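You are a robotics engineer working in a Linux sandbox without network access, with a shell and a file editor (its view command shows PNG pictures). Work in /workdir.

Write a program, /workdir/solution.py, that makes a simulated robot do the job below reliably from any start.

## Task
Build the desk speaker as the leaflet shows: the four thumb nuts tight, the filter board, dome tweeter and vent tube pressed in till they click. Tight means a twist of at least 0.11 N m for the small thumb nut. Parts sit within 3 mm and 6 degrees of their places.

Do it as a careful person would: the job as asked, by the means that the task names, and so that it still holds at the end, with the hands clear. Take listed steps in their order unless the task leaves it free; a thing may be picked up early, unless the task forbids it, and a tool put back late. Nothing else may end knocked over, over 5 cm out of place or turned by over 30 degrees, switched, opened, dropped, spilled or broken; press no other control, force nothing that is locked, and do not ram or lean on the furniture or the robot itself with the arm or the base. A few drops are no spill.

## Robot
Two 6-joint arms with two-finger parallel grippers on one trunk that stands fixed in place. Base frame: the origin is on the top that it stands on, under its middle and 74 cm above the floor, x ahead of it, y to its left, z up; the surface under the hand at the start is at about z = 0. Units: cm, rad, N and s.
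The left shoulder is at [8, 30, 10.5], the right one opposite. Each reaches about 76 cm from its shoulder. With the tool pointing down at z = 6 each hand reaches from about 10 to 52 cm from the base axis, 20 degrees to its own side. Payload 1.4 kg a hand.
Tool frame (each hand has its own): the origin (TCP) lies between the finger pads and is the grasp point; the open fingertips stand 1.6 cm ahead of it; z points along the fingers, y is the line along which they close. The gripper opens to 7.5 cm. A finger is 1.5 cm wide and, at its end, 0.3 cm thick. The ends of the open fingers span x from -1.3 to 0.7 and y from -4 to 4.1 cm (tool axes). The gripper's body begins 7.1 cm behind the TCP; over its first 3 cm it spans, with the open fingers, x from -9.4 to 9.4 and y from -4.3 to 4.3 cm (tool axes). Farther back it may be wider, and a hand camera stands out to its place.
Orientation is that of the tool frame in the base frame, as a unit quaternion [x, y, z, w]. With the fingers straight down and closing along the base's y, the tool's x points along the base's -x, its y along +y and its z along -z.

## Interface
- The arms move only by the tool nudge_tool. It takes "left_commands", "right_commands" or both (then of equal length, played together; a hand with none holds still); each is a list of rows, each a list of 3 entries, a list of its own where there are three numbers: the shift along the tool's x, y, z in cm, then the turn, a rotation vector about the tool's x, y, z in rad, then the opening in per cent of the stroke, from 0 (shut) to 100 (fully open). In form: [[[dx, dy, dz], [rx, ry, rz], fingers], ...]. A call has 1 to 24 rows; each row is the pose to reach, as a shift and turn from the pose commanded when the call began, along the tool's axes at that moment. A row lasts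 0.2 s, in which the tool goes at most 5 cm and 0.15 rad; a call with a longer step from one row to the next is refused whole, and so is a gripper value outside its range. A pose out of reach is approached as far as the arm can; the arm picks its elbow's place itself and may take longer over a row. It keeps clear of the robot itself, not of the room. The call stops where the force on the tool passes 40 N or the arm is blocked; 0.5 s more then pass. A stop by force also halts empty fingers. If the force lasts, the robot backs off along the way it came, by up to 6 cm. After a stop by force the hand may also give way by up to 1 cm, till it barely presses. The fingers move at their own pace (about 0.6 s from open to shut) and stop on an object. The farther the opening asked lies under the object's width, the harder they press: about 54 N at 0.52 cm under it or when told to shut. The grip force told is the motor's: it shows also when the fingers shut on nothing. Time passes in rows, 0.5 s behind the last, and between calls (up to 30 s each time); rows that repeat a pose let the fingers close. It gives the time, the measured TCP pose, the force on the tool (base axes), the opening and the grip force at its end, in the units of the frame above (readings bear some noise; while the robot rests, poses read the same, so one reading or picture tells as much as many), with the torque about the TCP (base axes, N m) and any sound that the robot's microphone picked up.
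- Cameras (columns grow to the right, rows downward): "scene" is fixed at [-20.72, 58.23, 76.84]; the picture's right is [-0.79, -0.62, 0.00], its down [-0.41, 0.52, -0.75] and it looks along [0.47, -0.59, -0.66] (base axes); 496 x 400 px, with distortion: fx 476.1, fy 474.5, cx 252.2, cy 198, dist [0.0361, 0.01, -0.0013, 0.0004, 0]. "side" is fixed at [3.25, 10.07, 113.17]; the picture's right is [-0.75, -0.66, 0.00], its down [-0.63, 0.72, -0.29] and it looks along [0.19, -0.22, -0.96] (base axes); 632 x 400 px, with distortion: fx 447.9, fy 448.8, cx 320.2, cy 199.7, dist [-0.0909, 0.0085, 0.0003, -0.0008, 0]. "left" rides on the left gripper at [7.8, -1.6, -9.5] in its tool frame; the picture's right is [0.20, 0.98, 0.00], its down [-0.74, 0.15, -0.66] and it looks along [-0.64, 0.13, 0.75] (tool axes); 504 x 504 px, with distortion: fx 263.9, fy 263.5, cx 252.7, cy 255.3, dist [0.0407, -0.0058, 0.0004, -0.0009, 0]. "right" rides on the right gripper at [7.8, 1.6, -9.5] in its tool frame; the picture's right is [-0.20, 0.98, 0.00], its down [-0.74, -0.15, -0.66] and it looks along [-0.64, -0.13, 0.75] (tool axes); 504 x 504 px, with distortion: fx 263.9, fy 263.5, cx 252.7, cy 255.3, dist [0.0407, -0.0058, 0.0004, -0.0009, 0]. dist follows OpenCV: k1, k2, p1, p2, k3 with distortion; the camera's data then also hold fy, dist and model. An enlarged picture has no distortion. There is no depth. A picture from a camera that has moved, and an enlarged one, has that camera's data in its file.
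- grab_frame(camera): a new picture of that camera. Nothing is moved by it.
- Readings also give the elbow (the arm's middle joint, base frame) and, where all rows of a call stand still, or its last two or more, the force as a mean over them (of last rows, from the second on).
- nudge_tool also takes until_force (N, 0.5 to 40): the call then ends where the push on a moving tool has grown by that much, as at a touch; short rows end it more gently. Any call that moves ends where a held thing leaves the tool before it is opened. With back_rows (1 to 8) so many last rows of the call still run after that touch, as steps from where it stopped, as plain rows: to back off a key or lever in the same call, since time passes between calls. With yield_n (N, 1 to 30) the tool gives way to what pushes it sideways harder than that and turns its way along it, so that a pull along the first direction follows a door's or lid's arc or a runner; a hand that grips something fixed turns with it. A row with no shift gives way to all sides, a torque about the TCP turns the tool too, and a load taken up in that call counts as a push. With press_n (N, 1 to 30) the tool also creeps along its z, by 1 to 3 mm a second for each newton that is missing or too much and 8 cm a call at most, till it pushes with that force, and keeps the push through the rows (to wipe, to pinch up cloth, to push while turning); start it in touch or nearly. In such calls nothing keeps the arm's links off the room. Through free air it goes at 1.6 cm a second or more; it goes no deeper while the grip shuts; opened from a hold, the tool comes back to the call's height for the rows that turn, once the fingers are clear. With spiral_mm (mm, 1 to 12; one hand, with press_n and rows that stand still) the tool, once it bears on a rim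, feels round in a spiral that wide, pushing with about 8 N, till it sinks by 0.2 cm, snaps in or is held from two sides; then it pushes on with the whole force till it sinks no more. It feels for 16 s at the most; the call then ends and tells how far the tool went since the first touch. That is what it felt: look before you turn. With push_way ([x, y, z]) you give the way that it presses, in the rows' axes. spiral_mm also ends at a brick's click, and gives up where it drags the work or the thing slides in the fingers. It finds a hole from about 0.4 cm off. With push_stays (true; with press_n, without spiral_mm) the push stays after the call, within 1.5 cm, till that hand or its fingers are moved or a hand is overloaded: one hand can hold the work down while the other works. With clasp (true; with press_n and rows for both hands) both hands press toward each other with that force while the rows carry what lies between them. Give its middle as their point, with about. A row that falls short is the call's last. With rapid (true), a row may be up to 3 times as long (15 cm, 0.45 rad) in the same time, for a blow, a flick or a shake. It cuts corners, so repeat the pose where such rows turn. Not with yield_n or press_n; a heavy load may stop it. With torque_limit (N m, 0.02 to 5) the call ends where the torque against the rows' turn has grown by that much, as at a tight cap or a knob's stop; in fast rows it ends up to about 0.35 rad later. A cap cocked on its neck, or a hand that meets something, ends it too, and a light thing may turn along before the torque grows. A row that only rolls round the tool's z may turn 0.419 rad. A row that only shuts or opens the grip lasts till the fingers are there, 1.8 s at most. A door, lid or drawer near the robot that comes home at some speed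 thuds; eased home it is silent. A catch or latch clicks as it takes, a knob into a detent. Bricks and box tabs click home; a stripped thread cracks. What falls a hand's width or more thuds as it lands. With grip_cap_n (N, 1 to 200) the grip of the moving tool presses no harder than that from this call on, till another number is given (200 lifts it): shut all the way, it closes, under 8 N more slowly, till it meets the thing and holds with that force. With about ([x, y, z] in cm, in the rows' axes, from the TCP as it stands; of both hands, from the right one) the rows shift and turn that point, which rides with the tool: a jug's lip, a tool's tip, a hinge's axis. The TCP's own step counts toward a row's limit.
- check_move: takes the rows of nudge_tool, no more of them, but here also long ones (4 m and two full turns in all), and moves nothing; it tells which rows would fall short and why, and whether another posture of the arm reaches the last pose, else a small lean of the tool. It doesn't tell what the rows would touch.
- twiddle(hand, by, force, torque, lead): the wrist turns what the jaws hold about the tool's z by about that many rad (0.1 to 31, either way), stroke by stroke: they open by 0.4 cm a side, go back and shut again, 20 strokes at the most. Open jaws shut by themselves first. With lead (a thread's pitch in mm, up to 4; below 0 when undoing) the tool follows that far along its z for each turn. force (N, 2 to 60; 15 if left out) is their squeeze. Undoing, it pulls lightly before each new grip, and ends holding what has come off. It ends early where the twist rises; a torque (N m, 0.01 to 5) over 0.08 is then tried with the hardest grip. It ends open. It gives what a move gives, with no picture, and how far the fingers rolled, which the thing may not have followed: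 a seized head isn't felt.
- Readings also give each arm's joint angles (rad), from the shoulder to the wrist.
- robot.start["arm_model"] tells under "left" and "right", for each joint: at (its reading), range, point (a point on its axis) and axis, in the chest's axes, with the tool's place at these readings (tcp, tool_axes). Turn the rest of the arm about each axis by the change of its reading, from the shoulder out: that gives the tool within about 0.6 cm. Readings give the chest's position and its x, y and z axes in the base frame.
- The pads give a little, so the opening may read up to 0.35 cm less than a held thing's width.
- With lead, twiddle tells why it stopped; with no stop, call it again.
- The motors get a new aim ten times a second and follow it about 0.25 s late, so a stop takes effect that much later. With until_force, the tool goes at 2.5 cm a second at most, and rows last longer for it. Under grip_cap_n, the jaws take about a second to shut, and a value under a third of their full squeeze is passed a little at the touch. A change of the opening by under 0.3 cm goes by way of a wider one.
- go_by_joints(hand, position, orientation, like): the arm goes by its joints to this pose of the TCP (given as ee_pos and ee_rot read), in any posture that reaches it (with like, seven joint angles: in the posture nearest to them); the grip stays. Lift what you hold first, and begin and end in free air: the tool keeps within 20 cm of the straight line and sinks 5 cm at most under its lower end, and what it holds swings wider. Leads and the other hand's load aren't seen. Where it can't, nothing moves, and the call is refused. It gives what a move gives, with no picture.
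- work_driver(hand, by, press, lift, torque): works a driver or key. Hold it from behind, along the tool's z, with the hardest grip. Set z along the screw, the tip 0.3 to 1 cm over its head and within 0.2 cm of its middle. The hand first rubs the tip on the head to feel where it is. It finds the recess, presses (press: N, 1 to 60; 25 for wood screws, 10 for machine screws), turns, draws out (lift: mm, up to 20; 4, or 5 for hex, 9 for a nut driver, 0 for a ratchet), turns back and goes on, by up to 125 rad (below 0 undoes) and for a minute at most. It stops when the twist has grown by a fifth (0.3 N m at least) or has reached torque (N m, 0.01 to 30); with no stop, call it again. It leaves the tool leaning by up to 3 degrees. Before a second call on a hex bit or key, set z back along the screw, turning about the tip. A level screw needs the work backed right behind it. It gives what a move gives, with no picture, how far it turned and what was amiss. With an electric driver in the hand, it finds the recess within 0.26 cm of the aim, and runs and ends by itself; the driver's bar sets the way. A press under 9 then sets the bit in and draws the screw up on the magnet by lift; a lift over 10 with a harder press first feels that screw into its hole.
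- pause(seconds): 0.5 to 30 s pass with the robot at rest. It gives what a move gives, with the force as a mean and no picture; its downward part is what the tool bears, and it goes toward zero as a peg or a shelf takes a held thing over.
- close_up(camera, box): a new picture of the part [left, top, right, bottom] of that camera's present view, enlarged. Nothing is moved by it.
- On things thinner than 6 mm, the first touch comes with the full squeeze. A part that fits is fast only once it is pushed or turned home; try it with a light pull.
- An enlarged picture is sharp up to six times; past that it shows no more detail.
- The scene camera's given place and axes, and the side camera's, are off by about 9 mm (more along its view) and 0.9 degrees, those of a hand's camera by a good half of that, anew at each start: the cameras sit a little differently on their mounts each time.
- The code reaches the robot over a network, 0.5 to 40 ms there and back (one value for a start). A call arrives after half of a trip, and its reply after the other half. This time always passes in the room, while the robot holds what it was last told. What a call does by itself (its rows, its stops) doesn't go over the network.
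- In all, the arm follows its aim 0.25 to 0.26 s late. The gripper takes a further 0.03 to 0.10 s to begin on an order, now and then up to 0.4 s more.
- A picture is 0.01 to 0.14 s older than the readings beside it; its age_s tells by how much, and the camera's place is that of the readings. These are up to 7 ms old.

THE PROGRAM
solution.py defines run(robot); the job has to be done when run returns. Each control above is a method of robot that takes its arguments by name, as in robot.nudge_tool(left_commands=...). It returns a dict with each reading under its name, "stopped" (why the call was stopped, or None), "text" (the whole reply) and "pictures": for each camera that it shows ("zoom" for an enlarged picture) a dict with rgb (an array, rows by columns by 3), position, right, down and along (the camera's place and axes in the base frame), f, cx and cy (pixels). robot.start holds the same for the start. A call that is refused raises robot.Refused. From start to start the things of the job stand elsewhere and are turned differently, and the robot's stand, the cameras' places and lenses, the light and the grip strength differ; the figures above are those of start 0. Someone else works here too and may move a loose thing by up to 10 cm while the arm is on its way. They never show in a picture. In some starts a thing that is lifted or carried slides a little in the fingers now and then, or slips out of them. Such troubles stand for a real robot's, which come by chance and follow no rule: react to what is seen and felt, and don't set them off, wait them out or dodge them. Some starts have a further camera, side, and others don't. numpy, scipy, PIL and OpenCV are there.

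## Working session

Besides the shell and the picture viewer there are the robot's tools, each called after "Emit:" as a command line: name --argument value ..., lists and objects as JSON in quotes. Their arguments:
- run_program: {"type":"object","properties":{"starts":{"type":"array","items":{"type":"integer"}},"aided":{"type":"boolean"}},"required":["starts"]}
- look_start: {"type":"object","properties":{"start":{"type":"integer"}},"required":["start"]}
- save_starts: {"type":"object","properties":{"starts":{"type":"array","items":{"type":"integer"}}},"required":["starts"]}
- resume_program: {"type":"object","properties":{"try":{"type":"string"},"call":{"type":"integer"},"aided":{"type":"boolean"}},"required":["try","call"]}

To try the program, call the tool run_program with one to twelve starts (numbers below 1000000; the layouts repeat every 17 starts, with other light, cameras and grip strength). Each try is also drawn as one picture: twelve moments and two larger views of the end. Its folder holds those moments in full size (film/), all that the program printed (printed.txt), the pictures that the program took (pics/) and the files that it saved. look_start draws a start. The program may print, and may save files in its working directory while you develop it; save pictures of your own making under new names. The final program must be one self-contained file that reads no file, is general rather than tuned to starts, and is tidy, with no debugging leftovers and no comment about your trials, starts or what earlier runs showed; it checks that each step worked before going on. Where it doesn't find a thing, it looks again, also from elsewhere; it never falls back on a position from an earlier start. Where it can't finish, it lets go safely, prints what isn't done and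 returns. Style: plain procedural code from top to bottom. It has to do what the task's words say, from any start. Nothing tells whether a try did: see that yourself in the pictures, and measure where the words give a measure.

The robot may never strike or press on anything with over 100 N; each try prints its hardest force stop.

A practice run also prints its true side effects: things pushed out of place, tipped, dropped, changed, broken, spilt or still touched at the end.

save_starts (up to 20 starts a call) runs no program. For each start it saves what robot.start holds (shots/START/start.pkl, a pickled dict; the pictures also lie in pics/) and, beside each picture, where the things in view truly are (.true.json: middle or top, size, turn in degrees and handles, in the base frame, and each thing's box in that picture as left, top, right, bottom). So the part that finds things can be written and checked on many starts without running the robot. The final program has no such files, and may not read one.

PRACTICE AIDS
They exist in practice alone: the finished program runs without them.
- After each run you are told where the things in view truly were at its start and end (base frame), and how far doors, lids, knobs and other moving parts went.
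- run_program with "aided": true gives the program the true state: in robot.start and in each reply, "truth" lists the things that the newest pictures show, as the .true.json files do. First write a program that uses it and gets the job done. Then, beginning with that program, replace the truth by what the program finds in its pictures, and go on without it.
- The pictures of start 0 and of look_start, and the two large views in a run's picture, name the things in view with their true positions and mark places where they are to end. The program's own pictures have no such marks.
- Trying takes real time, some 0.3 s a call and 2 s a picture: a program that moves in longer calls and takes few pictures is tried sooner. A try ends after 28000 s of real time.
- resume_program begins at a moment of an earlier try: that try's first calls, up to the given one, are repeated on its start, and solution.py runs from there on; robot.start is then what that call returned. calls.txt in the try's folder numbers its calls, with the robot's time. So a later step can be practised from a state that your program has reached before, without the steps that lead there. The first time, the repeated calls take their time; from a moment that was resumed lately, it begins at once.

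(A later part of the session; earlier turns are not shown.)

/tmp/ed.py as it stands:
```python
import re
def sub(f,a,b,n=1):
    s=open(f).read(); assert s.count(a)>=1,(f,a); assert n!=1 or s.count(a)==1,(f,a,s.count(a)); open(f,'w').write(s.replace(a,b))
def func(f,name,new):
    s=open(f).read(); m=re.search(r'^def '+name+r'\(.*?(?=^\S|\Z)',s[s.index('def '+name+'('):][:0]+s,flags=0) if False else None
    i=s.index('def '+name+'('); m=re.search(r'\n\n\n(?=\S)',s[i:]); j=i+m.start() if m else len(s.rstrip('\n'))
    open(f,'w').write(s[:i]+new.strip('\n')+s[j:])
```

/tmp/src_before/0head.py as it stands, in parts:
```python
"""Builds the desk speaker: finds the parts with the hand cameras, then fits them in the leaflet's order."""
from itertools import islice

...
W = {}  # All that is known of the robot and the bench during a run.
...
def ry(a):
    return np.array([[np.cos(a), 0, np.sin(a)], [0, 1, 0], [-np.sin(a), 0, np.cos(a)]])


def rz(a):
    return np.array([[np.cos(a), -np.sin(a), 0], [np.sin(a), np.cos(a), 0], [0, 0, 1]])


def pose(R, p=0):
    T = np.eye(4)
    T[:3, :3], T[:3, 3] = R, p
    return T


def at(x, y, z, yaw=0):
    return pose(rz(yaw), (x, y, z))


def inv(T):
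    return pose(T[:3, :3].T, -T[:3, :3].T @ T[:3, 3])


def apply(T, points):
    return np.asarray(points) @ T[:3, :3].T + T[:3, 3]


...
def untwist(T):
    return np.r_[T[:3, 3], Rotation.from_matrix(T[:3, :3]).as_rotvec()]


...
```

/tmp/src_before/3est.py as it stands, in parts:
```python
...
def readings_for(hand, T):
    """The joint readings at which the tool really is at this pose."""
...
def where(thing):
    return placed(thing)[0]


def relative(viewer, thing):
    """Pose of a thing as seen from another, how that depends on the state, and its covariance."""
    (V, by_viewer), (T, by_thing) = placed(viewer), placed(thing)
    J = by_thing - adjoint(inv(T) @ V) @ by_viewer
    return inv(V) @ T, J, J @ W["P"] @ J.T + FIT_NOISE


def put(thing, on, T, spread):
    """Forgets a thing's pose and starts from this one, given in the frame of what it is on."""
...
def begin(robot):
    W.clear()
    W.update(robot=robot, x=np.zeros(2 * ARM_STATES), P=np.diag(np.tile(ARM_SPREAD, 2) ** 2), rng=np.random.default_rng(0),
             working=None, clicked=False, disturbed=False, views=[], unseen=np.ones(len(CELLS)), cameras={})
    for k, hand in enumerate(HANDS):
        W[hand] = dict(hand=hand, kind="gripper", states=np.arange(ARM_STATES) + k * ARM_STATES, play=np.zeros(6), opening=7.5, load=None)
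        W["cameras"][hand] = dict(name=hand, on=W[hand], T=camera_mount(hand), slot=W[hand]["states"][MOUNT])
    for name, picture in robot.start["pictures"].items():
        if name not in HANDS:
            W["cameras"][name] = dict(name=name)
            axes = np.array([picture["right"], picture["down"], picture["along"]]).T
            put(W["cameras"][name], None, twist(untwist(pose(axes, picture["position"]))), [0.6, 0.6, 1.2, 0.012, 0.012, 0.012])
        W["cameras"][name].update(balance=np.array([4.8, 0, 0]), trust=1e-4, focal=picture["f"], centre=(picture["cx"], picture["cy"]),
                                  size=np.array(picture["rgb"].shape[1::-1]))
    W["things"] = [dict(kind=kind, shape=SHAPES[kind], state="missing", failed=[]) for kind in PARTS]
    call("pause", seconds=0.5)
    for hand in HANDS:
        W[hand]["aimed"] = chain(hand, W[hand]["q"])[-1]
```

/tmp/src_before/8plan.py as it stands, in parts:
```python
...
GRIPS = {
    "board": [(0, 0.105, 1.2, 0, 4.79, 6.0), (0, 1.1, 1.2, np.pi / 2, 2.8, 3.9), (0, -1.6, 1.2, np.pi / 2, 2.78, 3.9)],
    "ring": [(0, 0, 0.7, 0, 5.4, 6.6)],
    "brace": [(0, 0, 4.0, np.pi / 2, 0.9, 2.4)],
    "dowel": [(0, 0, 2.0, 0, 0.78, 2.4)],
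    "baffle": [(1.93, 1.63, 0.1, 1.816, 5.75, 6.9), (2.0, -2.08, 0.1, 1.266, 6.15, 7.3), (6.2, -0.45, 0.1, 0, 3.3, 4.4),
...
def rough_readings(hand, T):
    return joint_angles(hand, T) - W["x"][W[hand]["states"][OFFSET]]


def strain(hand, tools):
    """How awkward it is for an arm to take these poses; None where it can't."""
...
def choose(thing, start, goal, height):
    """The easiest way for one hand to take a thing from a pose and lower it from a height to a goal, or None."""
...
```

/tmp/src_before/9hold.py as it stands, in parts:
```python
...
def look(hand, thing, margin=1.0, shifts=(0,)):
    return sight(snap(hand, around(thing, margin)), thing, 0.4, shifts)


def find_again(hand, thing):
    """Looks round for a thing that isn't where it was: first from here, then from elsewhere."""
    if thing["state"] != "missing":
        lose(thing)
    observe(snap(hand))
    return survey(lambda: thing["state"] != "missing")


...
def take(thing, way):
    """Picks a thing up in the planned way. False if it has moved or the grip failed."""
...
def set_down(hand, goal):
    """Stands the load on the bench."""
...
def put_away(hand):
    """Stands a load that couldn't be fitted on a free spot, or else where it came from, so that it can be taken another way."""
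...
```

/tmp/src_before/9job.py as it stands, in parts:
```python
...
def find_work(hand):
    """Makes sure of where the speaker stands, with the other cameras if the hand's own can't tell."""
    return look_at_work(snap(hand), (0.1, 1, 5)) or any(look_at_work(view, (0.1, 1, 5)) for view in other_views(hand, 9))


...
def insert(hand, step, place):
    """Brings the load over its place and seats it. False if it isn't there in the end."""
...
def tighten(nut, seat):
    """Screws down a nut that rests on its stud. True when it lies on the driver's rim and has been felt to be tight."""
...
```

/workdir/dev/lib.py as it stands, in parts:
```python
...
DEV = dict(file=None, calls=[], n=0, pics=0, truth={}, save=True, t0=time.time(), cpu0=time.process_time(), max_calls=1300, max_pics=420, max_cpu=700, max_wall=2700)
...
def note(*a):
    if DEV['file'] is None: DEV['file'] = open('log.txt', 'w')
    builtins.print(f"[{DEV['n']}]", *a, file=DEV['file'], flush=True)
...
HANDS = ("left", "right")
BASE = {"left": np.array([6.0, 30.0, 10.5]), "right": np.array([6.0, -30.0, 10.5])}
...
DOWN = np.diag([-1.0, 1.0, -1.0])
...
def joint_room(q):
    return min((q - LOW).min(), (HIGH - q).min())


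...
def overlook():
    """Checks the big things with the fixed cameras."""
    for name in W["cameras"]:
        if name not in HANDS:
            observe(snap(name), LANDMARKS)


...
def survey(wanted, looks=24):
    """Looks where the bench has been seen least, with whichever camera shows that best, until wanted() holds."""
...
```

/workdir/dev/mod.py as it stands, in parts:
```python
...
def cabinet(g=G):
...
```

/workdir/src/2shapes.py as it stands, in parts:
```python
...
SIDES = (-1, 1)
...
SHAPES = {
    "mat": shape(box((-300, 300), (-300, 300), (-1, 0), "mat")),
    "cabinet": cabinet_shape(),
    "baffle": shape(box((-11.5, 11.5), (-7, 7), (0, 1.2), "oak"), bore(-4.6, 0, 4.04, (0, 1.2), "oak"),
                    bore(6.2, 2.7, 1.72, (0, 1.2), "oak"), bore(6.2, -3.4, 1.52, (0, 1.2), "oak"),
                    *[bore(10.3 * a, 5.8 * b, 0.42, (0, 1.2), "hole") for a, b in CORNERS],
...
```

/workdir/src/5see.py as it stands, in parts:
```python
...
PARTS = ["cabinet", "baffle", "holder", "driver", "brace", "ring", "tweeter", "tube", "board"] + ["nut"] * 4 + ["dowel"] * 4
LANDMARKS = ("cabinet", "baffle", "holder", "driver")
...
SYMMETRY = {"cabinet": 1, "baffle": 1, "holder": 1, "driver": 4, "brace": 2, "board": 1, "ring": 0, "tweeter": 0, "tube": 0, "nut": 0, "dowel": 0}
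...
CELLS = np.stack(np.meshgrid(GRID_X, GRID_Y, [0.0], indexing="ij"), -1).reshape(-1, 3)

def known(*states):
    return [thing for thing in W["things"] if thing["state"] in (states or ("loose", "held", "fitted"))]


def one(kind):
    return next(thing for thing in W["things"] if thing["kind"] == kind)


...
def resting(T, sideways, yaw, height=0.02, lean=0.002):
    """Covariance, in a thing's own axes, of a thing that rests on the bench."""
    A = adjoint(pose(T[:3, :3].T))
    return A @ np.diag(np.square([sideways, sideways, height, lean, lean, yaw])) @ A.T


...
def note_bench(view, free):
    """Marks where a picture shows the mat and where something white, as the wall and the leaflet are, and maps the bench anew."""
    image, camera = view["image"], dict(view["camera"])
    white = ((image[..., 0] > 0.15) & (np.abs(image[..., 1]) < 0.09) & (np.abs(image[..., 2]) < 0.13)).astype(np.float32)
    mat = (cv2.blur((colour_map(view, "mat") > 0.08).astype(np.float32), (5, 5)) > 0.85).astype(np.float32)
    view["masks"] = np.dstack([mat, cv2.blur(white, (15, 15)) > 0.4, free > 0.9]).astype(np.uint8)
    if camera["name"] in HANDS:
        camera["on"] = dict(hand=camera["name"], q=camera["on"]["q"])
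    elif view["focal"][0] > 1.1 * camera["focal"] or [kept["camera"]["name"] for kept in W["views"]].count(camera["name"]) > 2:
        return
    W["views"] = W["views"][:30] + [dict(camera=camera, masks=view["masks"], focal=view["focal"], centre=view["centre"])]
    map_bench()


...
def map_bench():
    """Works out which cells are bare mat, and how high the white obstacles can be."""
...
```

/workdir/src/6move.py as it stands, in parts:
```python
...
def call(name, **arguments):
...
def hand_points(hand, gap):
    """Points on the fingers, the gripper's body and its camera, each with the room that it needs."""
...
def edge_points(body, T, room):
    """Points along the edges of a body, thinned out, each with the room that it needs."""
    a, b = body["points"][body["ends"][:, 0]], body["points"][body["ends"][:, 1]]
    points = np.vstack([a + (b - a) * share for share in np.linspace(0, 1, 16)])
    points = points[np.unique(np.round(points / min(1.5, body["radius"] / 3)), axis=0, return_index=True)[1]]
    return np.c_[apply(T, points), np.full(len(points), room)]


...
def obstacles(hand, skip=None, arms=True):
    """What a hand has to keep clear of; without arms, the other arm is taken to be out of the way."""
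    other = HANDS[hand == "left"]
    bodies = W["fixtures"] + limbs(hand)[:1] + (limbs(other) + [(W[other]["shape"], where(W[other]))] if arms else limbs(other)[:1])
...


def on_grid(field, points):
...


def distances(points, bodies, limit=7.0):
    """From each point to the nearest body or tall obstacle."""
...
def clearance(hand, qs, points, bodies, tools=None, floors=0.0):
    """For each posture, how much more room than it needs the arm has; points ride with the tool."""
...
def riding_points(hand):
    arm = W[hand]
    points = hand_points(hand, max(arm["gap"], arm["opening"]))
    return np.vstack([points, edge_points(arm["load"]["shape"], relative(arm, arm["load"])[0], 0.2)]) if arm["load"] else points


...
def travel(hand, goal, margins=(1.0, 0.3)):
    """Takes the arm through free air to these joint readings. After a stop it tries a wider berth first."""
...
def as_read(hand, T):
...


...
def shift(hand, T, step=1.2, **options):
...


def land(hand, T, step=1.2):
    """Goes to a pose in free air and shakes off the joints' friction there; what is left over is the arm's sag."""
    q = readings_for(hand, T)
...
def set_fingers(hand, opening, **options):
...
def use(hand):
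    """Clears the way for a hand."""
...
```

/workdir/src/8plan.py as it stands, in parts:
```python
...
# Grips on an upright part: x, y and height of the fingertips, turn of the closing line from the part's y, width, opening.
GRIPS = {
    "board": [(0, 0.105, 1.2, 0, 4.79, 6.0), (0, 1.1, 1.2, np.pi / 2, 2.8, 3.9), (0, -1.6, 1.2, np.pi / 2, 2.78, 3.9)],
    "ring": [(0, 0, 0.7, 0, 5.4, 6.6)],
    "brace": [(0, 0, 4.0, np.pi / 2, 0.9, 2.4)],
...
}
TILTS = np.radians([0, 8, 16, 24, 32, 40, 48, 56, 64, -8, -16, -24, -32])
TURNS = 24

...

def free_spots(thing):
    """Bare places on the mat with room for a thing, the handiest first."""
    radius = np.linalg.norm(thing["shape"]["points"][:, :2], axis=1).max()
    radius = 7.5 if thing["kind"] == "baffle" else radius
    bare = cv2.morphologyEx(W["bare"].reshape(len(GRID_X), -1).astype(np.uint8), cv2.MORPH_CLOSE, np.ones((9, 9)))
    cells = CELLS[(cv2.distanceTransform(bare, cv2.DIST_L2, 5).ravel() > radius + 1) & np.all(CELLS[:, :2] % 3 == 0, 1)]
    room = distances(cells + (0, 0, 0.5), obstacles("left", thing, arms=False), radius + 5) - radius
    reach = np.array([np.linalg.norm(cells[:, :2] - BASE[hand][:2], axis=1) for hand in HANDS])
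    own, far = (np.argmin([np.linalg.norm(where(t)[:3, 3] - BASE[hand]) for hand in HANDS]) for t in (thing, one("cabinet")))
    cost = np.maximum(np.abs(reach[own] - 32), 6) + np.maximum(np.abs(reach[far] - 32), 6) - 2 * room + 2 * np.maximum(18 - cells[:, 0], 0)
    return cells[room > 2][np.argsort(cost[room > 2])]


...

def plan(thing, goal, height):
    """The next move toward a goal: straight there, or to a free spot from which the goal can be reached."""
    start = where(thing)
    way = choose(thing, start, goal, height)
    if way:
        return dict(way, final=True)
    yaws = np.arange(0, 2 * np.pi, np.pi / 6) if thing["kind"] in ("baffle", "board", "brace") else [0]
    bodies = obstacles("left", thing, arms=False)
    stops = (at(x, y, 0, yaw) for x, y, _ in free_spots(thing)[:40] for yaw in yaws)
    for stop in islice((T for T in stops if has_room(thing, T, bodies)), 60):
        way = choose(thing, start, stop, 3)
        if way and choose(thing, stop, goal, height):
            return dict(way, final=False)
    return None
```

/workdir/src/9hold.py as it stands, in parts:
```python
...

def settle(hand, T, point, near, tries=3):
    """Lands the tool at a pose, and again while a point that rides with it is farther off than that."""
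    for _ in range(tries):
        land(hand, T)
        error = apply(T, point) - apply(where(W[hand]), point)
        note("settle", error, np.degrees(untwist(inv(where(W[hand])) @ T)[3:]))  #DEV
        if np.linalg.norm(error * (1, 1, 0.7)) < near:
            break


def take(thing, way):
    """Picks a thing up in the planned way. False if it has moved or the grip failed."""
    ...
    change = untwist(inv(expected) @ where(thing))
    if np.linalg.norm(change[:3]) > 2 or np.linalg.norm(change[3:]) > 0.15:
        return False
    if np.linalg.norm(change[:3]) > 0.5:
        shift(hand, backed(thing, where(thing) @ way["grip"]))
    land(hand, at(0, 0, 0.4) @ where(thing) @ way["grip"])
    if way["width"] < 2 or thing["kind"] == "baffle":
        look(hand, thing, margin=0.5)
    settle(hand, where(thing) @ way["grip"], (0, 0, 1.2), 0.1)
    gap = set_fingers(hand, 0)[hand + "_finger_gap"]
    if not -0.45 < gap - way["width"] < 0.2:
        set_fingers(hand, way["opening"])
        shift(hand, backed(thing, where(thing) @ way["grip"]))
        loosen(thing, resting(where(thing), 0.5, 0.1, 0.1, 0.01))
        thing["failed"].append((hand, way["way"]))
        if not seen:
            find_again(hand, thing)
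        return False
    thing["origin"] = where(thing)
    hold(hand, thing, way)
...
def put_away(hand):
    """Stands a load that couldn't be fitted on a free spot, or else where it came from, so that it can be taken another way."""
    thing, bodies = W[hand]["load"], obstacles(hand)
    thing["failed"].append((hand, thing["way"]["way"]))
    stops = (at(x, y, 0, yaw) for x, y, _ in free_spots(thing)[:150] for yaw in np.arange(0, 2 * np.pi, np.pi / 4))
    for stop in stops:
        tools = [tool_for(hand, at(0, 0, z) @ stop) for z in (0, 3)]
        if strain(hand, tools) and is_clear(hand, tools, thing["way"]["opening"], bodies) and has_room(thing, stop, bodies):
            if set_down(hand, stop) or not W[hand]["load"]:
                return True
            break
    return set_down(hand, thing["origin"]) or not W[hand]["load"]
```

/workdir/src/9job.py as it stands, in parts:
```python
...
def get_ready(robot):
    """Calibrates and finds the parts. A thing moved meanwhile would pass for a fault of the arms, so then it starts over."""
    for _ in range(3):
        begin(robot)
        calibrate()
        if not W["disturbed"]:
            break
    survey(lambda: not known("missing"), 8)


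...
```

View /tmp/a.png

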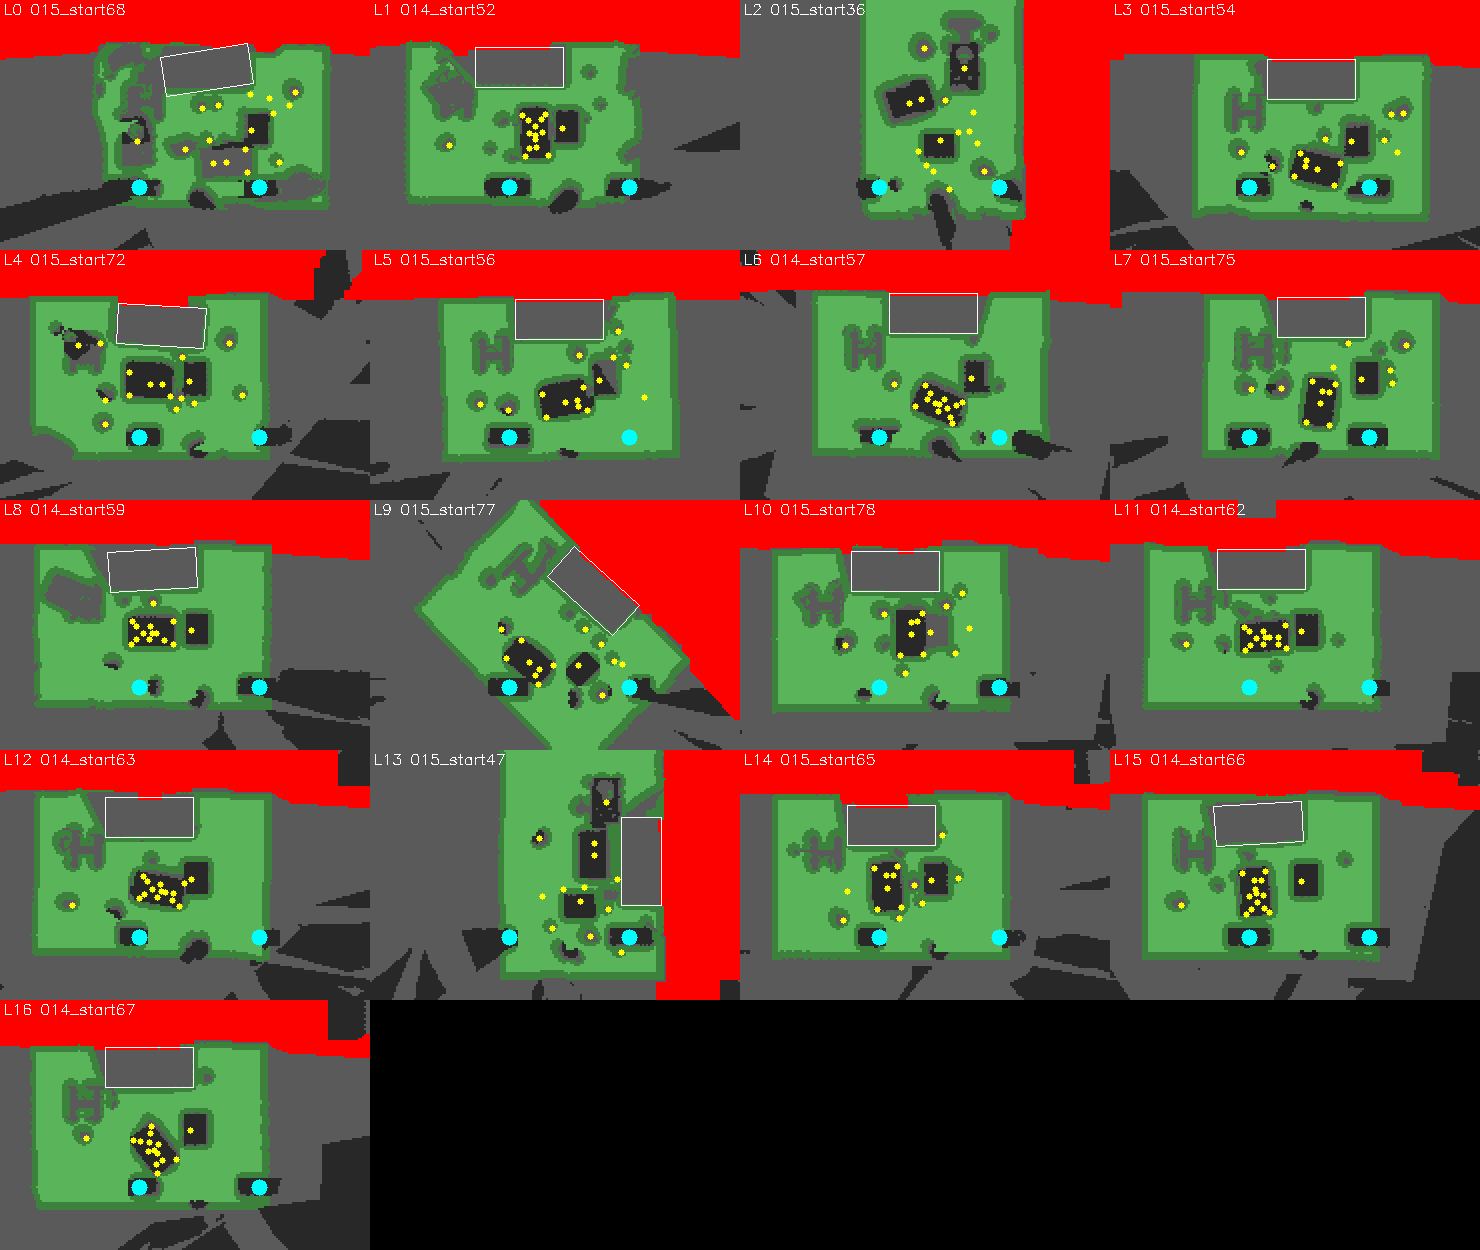

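```bash
cd /workdir; for b in 012 014 015; do dev/sum.sh $b | cut -c1-330; done
```

```text
0 |0:r16ep?|1:r16 SLID(ring) ep+|2:r0eep+|3:r0 lost(dowel) r0ep+|4:r0ep+|5:r0~r0ep+|6:r0~r0~r0ep?|7:l16 dropped(baffle)  lost(baffle) l8l8l8l8l16r24 lost(baffle) r16 FAILED(7)  || t=556.7 calls [311] rss 196 cpu 48 wall 728
1 ~|0:~l8ep+|1:l24ep+|2:l0ep+|3:l16ep+|4:l8epp+|5:l0ep+|6:r16e SLID(dowel) eeeeeeee SLID(dowel) l0epppepppepppepppeeeeepppl0ep+|7:l24l24l24l24l24l24l24l24 FAILED(7)  || t=779.5 calls [493] rss 195 cpu 62 wall 967
3 |0:r16ep?|1:r0 lost(ring) r0 lost(ring) r0ep?|2:r0 SLID(brace) ep+|3:r0ep+|4:r8ep+|5:r8ep+|6:r0ep+|7:l8l8l8l8~ FAILED(7)  || t=333.8 calls [207] rss 189 cpu 35 wall 442
4 |0:l0ep?|1:r16>l8ep+|2:l0eeep+|3:l24ep+|4:l24ep+|5:r24epp?|6:l0 lost(dowel) l0 lost(dowel) l0 lost(dowel) l0 lost(dowel) l0 lost(dowel) l0 lost(dowel) l0 lost(dowel) l0 lost(dowel)  FAILED(6) |7:l40l16l40l16l40l16l24> lost(baffle) l16 FAILED(7)  || t=1138.0 calls [586] rss 223 cpu 156 wall 1405
5 |0:l16ep+|1:r16ep?|2:r8eep+|3:r8epp+|4:r24~r24ep+|5:r0ep+|6:r8ep+|7:l8l8l8l8l8l0ep+|8:l0l0ep+|9:r0ep+|10:r0>l0ep+|11:r0ep+|12:r24>l0ep+|13:r8eppp+|14:l8ep+ || t=1331.0 calls [493] rss 198 cpu 65 wall 1862
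7 |0:r24>r0~r0ep+|1:r16ep+|2:r0eep+|3:r0ep+|4:r0ep+|5:r0ep+|6:r8ep+|7:l8l0 FAILED(7)  || t=403.0 calls [224] rss 195 cpu 39 wall 517
8 |0:r8>~ FAILED(0) ~ || t=60.0 calls [34] rss 192 cpu 16 wall 91
10 ~|0:r0>l0eep+|1:l24ep+|2:l0eep+|3:l0epppepppeppp+|4:l0ep+|5:l32ep+|6:~ FAILED(6) |7:l16l16ep+|8:l0ep+|9:l0ep+|10:l0ep+|11:r0>~r16>~r0>~r16>~l24>~l0 lost(nut) l0 lost(nut) l0 lost(nut)  FAILED(11) |12:l0 lost(nut) l0 lost(nut) l0 lost(nut) l0 lost(nut) l0 lost(nut) l0 lost(nut) l0 lost(nut) l0 lost(nut)  FAILED(12) |13:l8ep+|1
12 |0:r16~ FAILED(0) ~ || t=94.0 calls [46] rss 192 cpu 20 wall 131
14  lost(dowel)  lost(brace)  lost(tube) |0:l24ee POP e POP p?|1:l0ep+|2: lost(nut)  lost(nut)  FAILED(2) |3:l0eppp+|4:l0epppepppeppp+|5:r24>l8epppeppp+|6:l32eep+|7:l24l16l24l16l24l24l24l24 FAILED(7)  || t=635.3 calls [373] rss 195 cpu 100 wall 828
51 BEGIN |0:r16ep?|1:r16ep+|2:r0eeep+|3:r0ep+|4:r0ep+|5:r16ep?|6:r0ep?|7:l8 FAILED(7)  || t=567.1 calls [293] rss 214 cpu 102 wall 889
52 BEGIN **|0:l8eep+|1:l24ep+|2:l0ep+|3:l8ep+|4:l8ep?|5:l0ep+|6:r16eeepppepppepppepppepppl0ep+|7:l24ep+|8:l8ep+|9:l16ep+[l0 4.1]ttT|10:l40eeeeep+[l0 4.1]ttT|11:l24r40eeeeeee*l0ep+[l0 4.2]ttT|12:r32eeep+[l0 4.1]ttT|13:l0ep+|14:l0ep+ || t=1246.7 calls [676] rss 201 cpu 134 wall 2313
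55 BEGIN |0:l0ep?|1:r16>l8ep+|2:l0eeep+|3:l-8ep+|4:l24ep+|5:l24eppp dropped(dowel)  lost(dowel) r24eeeeeeel0eeeeeeel0eeeeeeel0eeeeeeel0eeeeeeel0eeeeeeel0l0eeeeeeel8eeeeeeel0eeeeeeel0 FAILED(5) |6:l0ep+|7:l40 dropped(baffle)  lost(baffle) l40l16e || t=1487.4 calls [884] rss 228 cpu 103 wall 2703
57 BEGIN |0:l24> SLID(board) l0ep?|1:r24eep+|2:r0ep+|3:r0ep+|4:r8ep?|5:r16eppp SLID(dowel) ep+|6:r16ep+|7:l8ep+|8:l16ep+|9:r0ep+[r0 4.2]ttT|10:r0ep+[r0 4.2]ttT|11:r8ep+[r0 4.1]ttT|12:r8ep+[r0 4.2]ttT|13:r16ep+|14:l0ep+ || t=986.1 calls [520] rss 198 cpu 103 wall 1822
58 BEGIN  lost(tweeter) |0:r24>r0eep?|1:r16ep+|2:r0eep+|3:r0eep+|4:r0ep+|5:r0ep+|6:r8ep?|7:l8eppp dropped(baffle)  lost(baffle)  lost(tweeter)  FAILED(7)  || t=592.3 calls [320] rss 201 cpu 112 wall 928
59 BEGIN |0:r8>l0 dropped(board)  lost(board)  FAILED(0) |1:l24ep+|2:l0eep+|3:l0ep+|4:l0ep+|5:l0ep+|6:l16ep+|7:l8ep+|8:l0ep+|9:l0ep+[l0 4.2]tttT|10:l0ep+[l-8 4.3]ttT|11:l32eep+[l0 4.2]ttT|12:l32eep+[l0 4.2]tttT|13:l8ep+|14:l0ep+ || t=1045.0 calls [526] rss 204 cpu 124 wall 1886
60 BEGIN  lost(dowel)  lost(cabinet) BEGIN  lost(cabinet) BEGIN  lost(cabinet) |0:l0ep?|1:r0>l8ep+|2:l0ep+|3:l16l-16l8*ep+|4:l16 lost(dowel) l8ep+|5:r-16 lost(dowel) r16r-32*ep+|6:r16ep?|7:l32> dropped(baffle)  lost(baffle) l24>l8 SLID(baffle) eeeeeeel8 dropped(baffle)  lost(baffle)  FAILED(7)  || t=979.9 calls [505] rss 218 cpu
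61 BEGIN  lost(dowel)  lost(nut) |0:r0> dropped(board)  lost(board) r0>l0ep+|1:l16 lost(ring)  lost(nut)  lost(dowel)  lost(nut)  lost(nut)  lost(nut)  lost(nut)  lost(dowel) r16eppp?|2:l0ep+|3:l0ep+|4:l16ep+|5:l8epp+|6:l8l8 lost(dowel)  lost(nut)  lost(nut) l8l8 lost(dowel)  lost(nut) l0l0 lost(dowel)  lost(nut) l0l0 lost(dowel
62 BEGIN  MOVED(cabinet) BEGIN  lost(nut) |0:r16>l0eep?|1:r16>l32>l8ep+|2:l0eep+|3:l0ep?|4:l8ep SLID(dowel) +|5: lost(nut) l0ep+|6: lost(nut) l0ep+|7:l8 SLID(baffle) ep+|8:l0ep+|9:l0eep+[l-8 4.5]ttT|10:l0ep+[l0 4.2]tttttttttttttt(loose)[l-8 4.3]ttT|11:l0ep+[l-8 4.5]ttT|12:l16ep+[l-8 4.3]tttttttttttttt(loose)[l0 4.1]ttttT|13:l0ep
63 BEGIN |0:r16ee POP p?|1:l24ep+|2:l0ep+|3:l0ep+|4:l8ep+|5:l16ep+|6:r48epp+|7:l24ep+|8:l0 dropped(driver)  lost(driver) l0ep+|9:l0ep+[l0 4.3]ttT|10:l16ep+[l-8 4.3]ttttttT|11:l16ep+[l-8 4.5]ttT|12:l32eep+[l0 4.2]tttT|13:l0ep+|14:l0ep+ || t=976.2 calls [513] rss 201 cpu 106 wall 1858
66 BEGIN |0:l0eeep+|1:l24ep+|2:l0eep+|3:l0ep+|4:l0ep+|5:l32ep+|6:l40eep?|7:l16>l8ep+|8:l0ep+|9:l0ep+[l-8 4.6]ttT|10:l16ep+[l-8 4.7]tttT|11:l32ep+[l-8 4.5]ttttttttttttT|12:l40eeep+[l-8 4.5]*ttT|13:l0ep+|14:l0ep+ || t=1036.8 calls [531] rss 204 cpu 101 wall 1912
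67 BEGIN |0:l8ep+|1:r0>l8ep+|2:l0ep+|3:l0ep+|4:l8ep+|5:r24epp+|6:r16epp+|7:l16ep+|8:l0 SLID(driver) ep+|9:l0ep+[l-8 4.5]ttT|10:l32ep+[l0 4.2]ttttT|11:l16ep+[l0 4.3]ttttttttttttT|12:l32eep+[l0 4.2]ttT|13:r40ep+|14:l0ep+ || t=959.1 calls [502] rss 202 cpu 102 wall 1901
19 BEGIN |0:r0>**l24* lost(board) *l24**eep+|1:l24l24ep+ || t=284.9 calls [143] rss 201 cpu 61 wall 482
30 BEGIN **|0:r0>r24*ep?|1:r8ep?!? || t=276.2 calls [132] rss 201 cpu 60 wall 466
36 BEGIN |0:r0>**l24* lost(board) *l24**ep+|1:l24l24l24l24**eeeep+ || t=335.1 calls [176] rss 200 cpu 62 wall 560
47 BEGIN |0:r0>r24eep?|1:r8ep?!+ || t=259.1 calls [134] rss 204 cpu 49 wall 440
54 BEGIN |0:r16ep?|3:r0ep+|4:r8ep+|5:l0 lost(dowel) r8ep+|6:r8ep+|7:l8ep+|13:l24ep+|14:l0ep+ || t=382.4 calls [240] rss 200 cpu 59 wall 652
56 BEGIN |0:l16ep+|3:l0 lost(dowel) r8*ep+|4:r24eep+|5:r0ep+|6:r8eep+|7:l8ep+|13:r8ep+|14:l8ep+ || t=472.4 calls [278] rss 210 cpu 80 wall 761
65 BEGIN |0:l8eep+|3:l0ep+|4:l32ep+|5:r48eep?!+|6:l0ep+|7:l16ep+|13: MOVED(driver) l8ep+|14:l0ep+ || t=471.4 calls [272] rss 212 cpu 77 wall 766
68 BEGIN |0:r16eeep?|3:r0ep+|4:r0*ep+|5:r8*~r0*~r0*~r0*~r0*~r0*~r8*~r0*~r8*~r0*~r0*~r0*~ FAILED(5) |6:r0*~r0*~r0*~r8*~r0*~r8*~r0*~r0*~r0*~r0*~r0*~r8*~ FAILED(6) |7:l8*~*~*~*~*~*~**l8*l8*l8 MOVED(driver)  lost(baffle) r32*~r8*~r32*~l8*~*~*~*~*~*~**r8*~r8*~r8*~l8*~*~*~*~*~*~ lost(baffle)  lost(driver)  FAILED(7)  || t=652.4 calls 
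72 BEGIN |0:l0eep?|3:l-8ep+|4:NOPLANl24ep+|5:r24ep+|6:NOPLAN FAILED(6) |7:l40l16l40l40l40l40l40l40l40l40l40l40 FAILED(7)  || t=291.5 calls [154] rss 204 cpu 80 wall 508
75 BEGIN |0:r24>r0ep+|3:r0ep+|4:r0ep+|5:r0ep+|6:r8ep+|7:l8ep+|13:r8ep+|14:l8ep+ || t=435.8 calls [259] rss 200 cpu 65 wall 741
77 BEGIN |0:l0 SLID(board) ep+|3:l0ep+|4:l8ep+|5:r-32*ep+!+|6:r8*ep?!?|7:l24>l8ep+|13:l16ep+!+!+!+l0ep+|14:l24ep+ || t=494.1 calls [312] rss 201 cpu 81 wall 847
78 BEGIN *|0:r0>l0ep+|3:l0ep+|4:l0ep+|5:l16ep+|6: FAILED(6) |7:l16ep+|13:l8ep POP +!+|14:l0ep+!+ || t=562.8 calls [300] rss 212 cpu 97 wall 875
```

```bash
cd /workdir; grep -il "slip\|slid\|moved" runs/01[2-5]_start*/* 2>/dev/null | head; ls runs/015_start68
```

```text
runs/012_start0/log.txt
runs/012_start0/solution.py
runs/012_start1/log.txt
runs/012_start1/solution.py
runs/012_start10/solution.py
runs/012_start12/solution.py
runs/012_start14/solution.py
runs/012_start3/log.txt
runs/012_start3/solution.py
runs/012_start4/solution.py
calls.pkl
calls.txt
ck0.pkl
ck3.pkl
ck4.pkl
ck5.pkl
ck6.pkl
ck7.pkl
f005.jpg
f006.jpg
f007.jpg
f008.jpg
f020.jpg
f021.jpg
f023.jpg
f024.jpg
f025.jpg
f030.jpg
f033.jpg
f036.jpg
f037.jpg
f038.jpg
f040.jpg
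f041.jpg
f042.jpg
f045.jpg
f046.jpg
f047.jpg
f049.jpg
f050.jpg
f051.jpg
film
film.png
fits.pkl
log.txt
pics
printed.txt
solution.py
```

```bash
cd /workdir; cat > /tmp/e2.py <<'E'
import sys; sys.path.insert(0,'/tmp')
from ed import *
F='/workdir/src/5see.py'
sub(F,'''    elif view["focal"][0] > 1.1 * camera["focal"] or [kept["camera"]["name"] for kept in W["views"]].count(camera["name"]) > 2:
        return
    W["views"] = W["views"][:30] + [dict(camera=camera, masks=view["masks"], focal=view["focal"], centre=view["centre"])]
    map_bench()
''','''    if view["focal"][0] < 1.1 * camera["focal"]:
        earlier = [k for k, kept in enumerate(W["views"]) if kept["camera"]["name"] == camera["name"]]
        if len(earlier) > (13 if camera["name"] in HANDS else 2):
            del W["views"][earlier[-1]]
        W["views"].append(dict(camera=camera, masks=view["masks"], focal=view["focal"], centre=view["centre"]))
        map_bench()
''')
sub(F,'''def known(*states):''','''def unfound(kind):
    return dict(kind=kind, shape=SHAPES[kind], state="missing", failed=[])


def known(*states):''')
sub('/workdir/src/3est.py','''[dict(kind=kind, shape=SHAPES[kind], state="missing", failed=[]) for kind in PARTS]''','[unfound(kind) for kind in PARTS]')
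F='/workdir/src/6move.py'
sub(F,'''    return np.vstack([points, edge_points(arm["load"]["shape"], relative(arm, arm["load"])[0], 0.2)]) if arm["load"] else points
''','''    if not arm["load"]:
        return points
    return np.vstack([points, edge_points(arm["load"]["shape"], relative(arm, arm["load"])[0], 1.2 if arm["load"]["kind"] == "cabinet" else 0.2)])
''')
F='/workdir/src/8plan.py'
sub(F,'''GRIPS = {
''','''GRIPS = {
    "cabinet": [(-1.5, 6.4 * k, 4.6, 0, 1.2, 3.0) for k in SIDES],
''')
sub(F,'''TILTS = np.radians([0, 8, 16, 24, 32, 40, 48, 56, 64, -8, -16, -24, -32])
''','''# Parts with a rim that can be pinched from farther off than any grip reaches: radius and height of the fingertips, opening.
RIMS = {"tweeter": (1.86, 2.25, 2.6), "driver": (4.5, 3.82, 2.4)}
TILTS = np.radians([0, 8, 16, 24, 32, 36, 40, 44, 48, 56, 64, -8, -16, -24, -32, -39])
''')
func(F,'is_clear','''
def is_allowed(hand, T):
    """Whether the robot's own guard against meeting itself lets the tool get to a pose."""
    if min(np.linalg.norm(T[:2, 3] - BASE[hand][:2]) - 16, np.linalg.norm(T[:2, 3]) - 11) > 0:
        return True
    row = untwist(inv(W[hand]["aimed"]) @ as_read(hand, T)).tolist()
    text = call("check_move", **{hand + "_commands": [[row[:3], row[3:], 40]]})["text"]
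    note("guard", hand, T[:3, 3], T[:3, 2], text[-150:])  #DEV
    return not ("robot's body" in text and "no clear posture" in text)


def is_clear(hand, tools, opening, bodies):
    """Whether an arm can take these poses with room to spare; the first is the tightest."""
    qs = [rough_readings(hand, T) for T in tools]
    return (clearance(hand, qs, hand_points(hand, opening), bodies, tools).min() > 0
            and all(joint_room(q) > 0.2 or joint_room(readings_for(hand, T)) > 0.02 for q, T in zip(qs, tools)) and is_allowed(hand, tools[0]))
''')
func(F,'free_spots','''
def free_spots(thing):
    """Bare places on the mat with room for a thing, the handiest first."""
    radius = min(7.5, np.linalg.norm(thing["shape"]["points"][:, :2], axis=1).max())
    cells = CELLS[(W["space"] > radius + 1) & np.all(CELLS[:, :2] % 3 == 0, 1)]
    room = distances(cells + (0, 0, 0.5), obstacles("left", thing, arms=False), radius + 5) - radius
    reach = np.array([np.linalg.norm(cells[:, :2] - BASE[hand][:2], axis=1) for hand in HANDS])
    own, far = (np.argmin([np.linalg.norm(where(t)[:3, 3] - BASE[hand]) for hand in HANDS]) for t in (thing, one("cabinet")))
    stretch = 3 * np.abs(reach.min(0) - 28) if thing["kind"] == "cabinet" else np.maximum(np.abs(reach[[own, far]] - 32), 6).sum(0)
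    cost = stretch - 2 * room + 2 * np.maximum(18 - cells[:, 0], 0)
    return cells[room > 2][np.argsort(cost[room > 2])]
''')
func(F,'has_room','''
def has_room(thing, T, bodies, room=1.2):
    points = edge_points(thing["shape"], T, 0)
    return distances(points, bodies).min() > room and on_grid(W["space"], points).min() > 0


def stops_for(thing, room):
    """Poses in which a thing can stand on the mat for a while, the handiest first."""
    yaws = np.arange(0, 2 * np.pi, np.pi / 6) if SYMMETRY[thing["kind"]] in (1, 2) else [0]
    bodies = obstacles("left", thing, arms=False)
    return (T for T in (at(x, y, 0, yaw) for x, y, _ in free_spots(thing)[:60] for yaw in yaws) if has_room(thing, T, bodies, room))
''')
func(F,'plan','''
def plan(thing, goal, height):
    """The next move toward a goal: straight there, or to a free spot from which the goal can be reached."""
    start = where(thing)
    way = choose(thing, start, goal, height)
    if way:
        return dict(way, final=True)
    for stop in islice(stops_for(thing, 1.2), 60) if choose(thing, start, start, 3) else ():
        way = choose(thing, start, stop, 3)
        if way and choose(thing, stop, goal, height):
            return dict(way, final=False)
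    return None


def rim_pinches(thing, hand, bodies):
    """Poses of the tool, nearly level and closing up and down, in which the fingertips reach round a part's rim."""
    start, (radius, z, opening) = where(thing), RIMS[thing["kind"]]
    bearing = np.arctan2(*(start[:2, 3] - BASE[hand][:2])[::-1])
    for pitch, skew, side in product(np.radians([19, 22, 25, 28]), (0, -0.12, 0.12), SIDES):
        T = at(*start[:2, 3], 0, bearing + skew) @ pose(ry(pitch - np.pi / 2) @ rz(side * np.pi / 2) @ DOWN, (-radius, 0, z)) @ at(0, 0, -1.6)
        tools = [T, T @ at(0, 0, -4)]
        if strain(hand, tools) and is_clear(hand, tools, opening, bodies + [(thing["shape"], start)]):
            yield T


def plan_drag(thing):
    """Hand, pinch and shift with which a part that no grip reaches can be drawn to where one does, or None."""
    start, opening = where(thing), RIMS[thing["kind"]][2]
    for hand in sorted(HANDS, key=lambda hand: np.linalg.norm(start[:3, 3] - BASE[hand])):
        bodies = obstacles(hand, thing, arms=False)
        for T, length, heading in product(islice(rim_pinches(thing, hand, bodies), 4), (16, 12, 8), (0, 0.3, -0.3, 0.6, -0.6)):
            pull = -length * rz(np.arctan2(T[1, 2], T[0, 2]) + heading)[:, 0]
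            moves = [at(*pull * share) for share in (1, 0.8, 0.55, 0.3)]
            tools = [moves[0] @ T @ at(0, 0, -4)] + [move @ T for move in moves]
            if (all(distances(edge_points(thing["shape"], move @ start, 0), bodies).min() > 1 for move in moves)
                    and on_grid(W["space"], np.array([(move @ start)[:3, 3] for move in moves[:2]])).min() > 1.5
                    and strain(hand, tools) and is_clear(hand, tools, opening, bodies) and choose(thing, moves[0] @ start, moves[0] @ start, 3)):
                return hand, inv(start) @ T, moves[0]
    return None
''')
sub('/workdir/src/0head.py','from itertools import islice','from itertools import islice, product')
F='/workdir/src/9hold.py'
func(F,'settle','''
def settle(hand, T, point, near, tries=3):
    """Lands the tool at a pose, and again while a point that rides with it is farther off than that. Returns how far off it is."""
    for _ in range(tries):
        land(hand, T)
        error = apply(T, point) - apply(where(W[hand]), point)
        note("settle", error, np.degrees(untwist(inv(where(W[hand])) @ T)[3:]))  #DEV
        if np.linalg.norm(error * (1, 1, 0.7)) < near:
            break
    return np.linalg.norm(error)
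''')
sub(F,'''    settle(hand, where(thing) @ way["grip"], (0, 0, 1.2), 0.1)
    gap = set_fingers(hand, 0)[hand + "_finger_gap"]
    if not -0.45 < gap - way["width"] < 0.2:
''','''    there = settle(hand, where(thing) @ way["grip"], (0, 0, 1.2), 0.1) < 0.6
    if not there or not -0.45 < set_fingers(hand, 0)[hand + "_finger_gap"] - way["width"] < (0.5 if thing["kind"] == "baffle" else 0.2):
''')
s=open(F).read().rstrip('\n')+'''


def drag(thing):
    """Draws a part that is too far off nearer by its rim. False if there is no way to."""
    way = thing["kind"] in RIMS and plan_drag(thing)
    note("DRAG", thing["kind"], way and (way[0], way[2][:3, 3]))  #DEV
    if not way:
        return False
    (hand, pinch, move), opening = way, RIMS[thing["kind"]][2]
    use(hand)
    W[hand]["opening"], expected = opening, where(thing)
    if not travel(hand, readings_for(hand, expected @ pinch @ at(0, 0, -4))):
        return False
    for back in (4, 1.6):
        land(hand, where(thing) @ pinch @ at(0, 0, -back))
        if look(hand, thing, 2.0, (0.15, 0.8)) is False or np.linalg.norm(where(thing)[:3, 3] - expected[:3, 3]) > 2.5:
            return find_again(hand, thing)
    settle(hand, where(thing) @ pinch @ at(0, 0, -1.2), (0, 0, 1.6), 0.1)
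    shift(hand, where(thing) @ pinch, 0.25)
    if set_fingers(hand, 0, grip_cap_n=15)[hand + "_finger_gap"] > 0.15:
        start = where(W[hand])
        shift(hand, move @ start, 0.7)
        T = at(*(where(W[hand]) - start)[:2, 3], 0) @ where(thing)
        put(thing, None, T, resting(T, 0.8, 0.2))
    set_fingers(hand, opening, grip_cap_n=200)
    shift(hand, where(W[hand]) @ at(0, 0, -4), 0.6)
    return look(hand, thing, 3.0, (0.15, 2)) or find_again(hand, thing)


def bring_near(cabinet):
    """Carries the cabinet to where a hand can work in it from above, if it stands too far off for that."""
    for _ in range(4):
        if not survey(lambda: cabinet["state"] != "missing") or min(np.linalg.norm((where(cabinet)[:3, 3] - BASE[hand])[:2]) for hand in HANDS) < 39:
            return
        way = next((way for way in (choose(cabinet, where(cabinet), stop, 4) for stop in islice(stops_for(cabinet, 2.5), 40)) if way), None)
        note("BRING", way and (way["hand"], round(np.degrees(way["way"][1])), way["goal"][:3, 3]))  #DEV
        if way is None:
            return
        if take(cabinet, way) and set_down(way["hand"], way["goal"]):
            find_work(way["hand"])
        elif W[way["hand"]]["load"]:
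            put_away(way["hand"])
'''
open(F,'w').write(s)
F='/workdir/src/9job.py'
func(F,'do_step','''
def find_another(kind):
    """Looks for one more part of a kind, since what was taken for one may be something else."""
    if kind in LANDMARKS or kind == "brace":
        return False
    if not any(thing["kind"] == kind for thing in known("missing")):
        W["things"].append(unfound(kind))
    spare = next(thing for thing in known("missing") if thing["kind"] == kind)
    W["unseen"] = np.maximum(W["unseen"], 0.5)
    return survey(lambda: spare["state"] != "missing", 16)


def next_move(step):
    """The handiest part for a step that can be moved toward its place and the way to do it, or None twice."""
    goal = where(one(step[1])) @ at(*step[2])
    for thing in sorted(loose(step[0]), key=lambda thing: np.linalg.norm(where(thing)[:3, 3] - goal[:3, 3]) + 15 * len(thing["failed"])):
        way = plan(thing, goal, step[3])
        note("PLAN", step[0], way and (way["hand"], GRIPS[step[0]].index(way["way"][0]), round(np.degrees(way["way"][1])), way["way"][2], way["final"], round(float(way["cost"]), 2)))  #DEV
        if way:
            return thing, way
    return None, None


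def do_step(step):
    """Fetches a part and fits it, beginning anew where that fails."""
    kind, host = step[0], one(step[1])
    overlook()
    if not known("fitted"):
        bring_near(host)
    for attempt in range(14):
        if attempt in (6, 10):
            find_another(kind)
        if not survey(lambda: host["state"] != "missing" and loose(kind)):
            return False
        thing, way = next_move(step)
        if way is None:
            if any(drag(thing) for thing in loose(kind)) or find_another(kind):
                continue
            return False
        hand, place = way["hand"], inv(where(host)) @ way["goal"]
        if take(thing, way) and (insert(hand, step, place) if way["final"] else set_down(hand, way["goal"])):
            if way["final"] and (kind != "nut" or tighten(thing, at(*step[2]) @ at(0, 0, -0.5))):
                return True
            if thing["state"] == "fitted":
                return False
        elif W[hand]["load"] and not put_away(hand):
            return False
    return False
''')
sub(F,'''    survey(lambda: not known("missing"), 8)''','''    survey(lambda: not known("missing"), 14)''')
sub('/workdir/src/5see.py','''def one(kind):''','''def loose(kind):
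    return [thing for thing in known("loose") if thing["kind"] == kind]


def one(kind):''')
E
python3 /tmp/e2.py && python3 dev/build.py lib && grep -n "loose(" src/*.py | head -20; grep -n "dropped" -B12 -A30 runs/014_start59/log.txt | cut -c1-220 | head -90
```

```text
src/5see.py:23:def loose(kind):
src/9job.py:311:    for thing in sorted(loose(step[0]), key=lambda thing: np.linalg.norm(where(thing)[:3, 3] - goal[:3, 3]) + 15 * len(thing["failed"])):
src/9job.py:328:        if not survey(lambda: host["state"] != "missing" and loose(kind)):
src/9job.py:332:            if any(drag(thing) for thing in loose(kind)) or find_another(kind):
253-[62] fit left pic23 board held share 0.49 col 0.89 blur 13.1 d [0.02 0.07 0.01] [ 0.4  0.4 -0.3]
254-[62] fit left pic23 board held share 0.48 col 0.89 blur 19.4 d [0.02 0.07 0.01] [ 0.4  0.4 -0.3]
255-[62] travel left [0.27 0.06 1.82 1.26 1.57 1.83] 54
256-[63] nudge_tool left t=124.4 rows 18  at [21.78 10.67 12.79] lag [0.07 0.11 0.29] F [0.1, 0.1, -1.4] gap 4.66 51.8 
257-[64] nudge_tool left t=128.6 rows 18  at [23.81 13.97 14.38] lag [-0.02  0.05  0.21] F [-3.2, 1.9, -3.7] gap 4.66 51.7 
258-[65] nudge_tool left t=132.7 rows 18  at [33.24 17.6  11.14] lag [ 0.06  0.   -0.1 ] F [-0.7, 0.0, 0.4] gap 4.66 51.6 
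259-[66] fit left pic24 cabinet loose share 0.70 col 0.94 blur 4.0 d [0.03 0.   0.01] [0.2 0.1 0.3]
260-[67] fit left pic25 board held share 0.39 col 0.80 blur 1.7 d [ 0.   -0.01  0.01] [-0.3 -0.3 -0.2]
261-[67] fit left pic25 board held share 0.40 col 0.80 blur 14.7 d [ 0.   -0.01  0.  ] [-0.3 -0.4 -0.2]
262-[68] nudge_tool left t=136.0 rows 9  at [33.36 17.62 10.85] lag [-0.03 -0.05  0.17] F [-0.6, 0.7, -1.0] gap 4.66 51.4 
263-[69] nudge_tool left t=138.1 rows 13  at [33.38 17.61  5.34] lag [-0.05 -0.05 -0.35] F [-4.0, 0.8, -1.0] gap 0.0 36.4 stopped in row 8 (left hand): the held thing left the tool; th heard: snap
264-[70] fit left pic26 cabinet loose share 0.53 col 0.89 blur 3.7 d [0.04 0.01 0.02] [ 0.   0.2 -0.2]
265:[70] dropped board
266-[70] lost board [33.32 17.66  2.53]
267-[70] travel left [ 0.45 -0.    1.73  1.33  1.57  1.74] 17
268-[71] nudge_tool left t=140.1 rows 5  at [30.8  13.04 14.57] lag [-0.18  0.02  0.33] F [2.0, -0.6, 1.2] gap 0.0 36.1 
269-[71] scan left 2499.845024715731
270-[72] fit left pic27 cabinet loose share 0.75 col 0.92 blur 1.8 d [ 0.08  0.   -0.  ] [ 0.  -0.1 -0.2]
271-[72] fit left pic27 holder loose share 0.94 col 1.00 blur 3.2 d [0.04 0.01 0.01] [ 0.  -0.1  0.1]
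272-[72] fit left pic27 driver loose share 0.61 col 0.77 blur 3.4 d [-0.05  0.12  0.24] [ 0.2  0.2 -0. ]
273-[72] bolts 9.5 0.028255023417711515 0.021997177932257646 6.7045955640135775
274-[72] fit left pic27 tweeter loose share 0.55 col 0.82 blur 3.6 d [ 0.01 -0.01 -0.01] [-0.  0. -0.]
275-[72] fit left pic27 tube loose share 0.69 col 0.92 blur 2.2 d [-0.05 -0.   -0.03] [-0.1  0.   0. ]
276-[72] fit left pic27 nut loose share 0.23 col 0.97 blur 2.7 d [ 0.01 -0.01 -0.01] [ 0. -0.  0.]
277-[72] fit left pic27 dowel loose share 0.70 col 0.67 blur 2.2 d [-0.   -0.01 -0.01] [ 0. -0.  0.]
278-[72] fit left pic27 dowel loose share 0.86 col 0.75 blur 2.9 d [ 0.01 -0.03 -0.03] [ 0. -0.  0.]
279-[72] fit left pic27 dowel loose share 0.81 col 0.80 blur 3.6 d [-0.   -0.01 -0.  ] [ 0. -0.  0.]
280-[72] leaflet 1.5789534 (array([54., 23.]), np.float64(3.0000000000000004))
281-[72] travel left [0.79 0.07 1.46 1.31 1.55 0.78] 21
282-[73] nudge_tool left t=144.8 rows 13  at [25.9   4.89 19.6 ] lag [ 0.02 -0.03  0.06] F [1.3, 0.9, -0.6] gap 0.0 35.8 
283-[73] scan left 1459.251910821061
284-[74] fit left pic28 cabinet loose share 0.74 col 0.94 blur 1.8 d [ 0.04  0.07 -0.11] [-0.1 -0.2 -0.1]
285-[74] fit left pic28 holder loose share 0.95 col 0.99 blur 0.6 d [ 0.01 -0.01  0.03] [ 0.  -0.1 -0. ]
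286-[74] fit left pic28 brace loose share 0.96 col 1.00 blur 0.3 d [ 0.03 -0.    0.  ] [ 0.  -0.3 -0.1]
287-[74] fit left pic28 ring loose share 0.89 col 0.92 blur 1.9 d [-0.   -0.01 -0.01] [-0.  0. -0.]
288-[74] fit left pic28 tweeter loose share 0.44 col 0.83 blur 2.2 d [-0.    0.   -0.03] [-0.1  0.1  0. ]
289-[74] fit left pic28 tube loose share 0.66 col 0.93 blur 2.7 d [-0.   -0.01 -0.07] [-0.1  0.   0. ]
290-[74] fit left pic28 nut loose share 0.71 col 0.97 blur 2.1 d [-0.02  0.01  0.  ] [-0. -0. -0.]
291-[74] fit left pic28 nut loose share 0.83 col 0.99 blur 2.1 d [ 0.01 -0.   -0.  ] [0. 0. 0.]
292-[74] fit left pic28 nut loose share 0.24 col 0.79 blur 2.3 d [-0.02 -0.04 -0.  ] [-0.  0. -0.]
293-[74] fit left pic28 nut loose share 0.75 col 0.86 blur 1.0 d [ 0.06  0.02 -0.  ] [-0. -0.  0.]
294-[74] fit left pic28 dowel loose share 0.78 col 0.96 blur 2.6 d [ 0.02 -0.   -0.  ] [-0. -0.  0.]
295-[74] leaflet 1.5710465 (array([54., 23.]), np.float64(3.0000000000000004))
```

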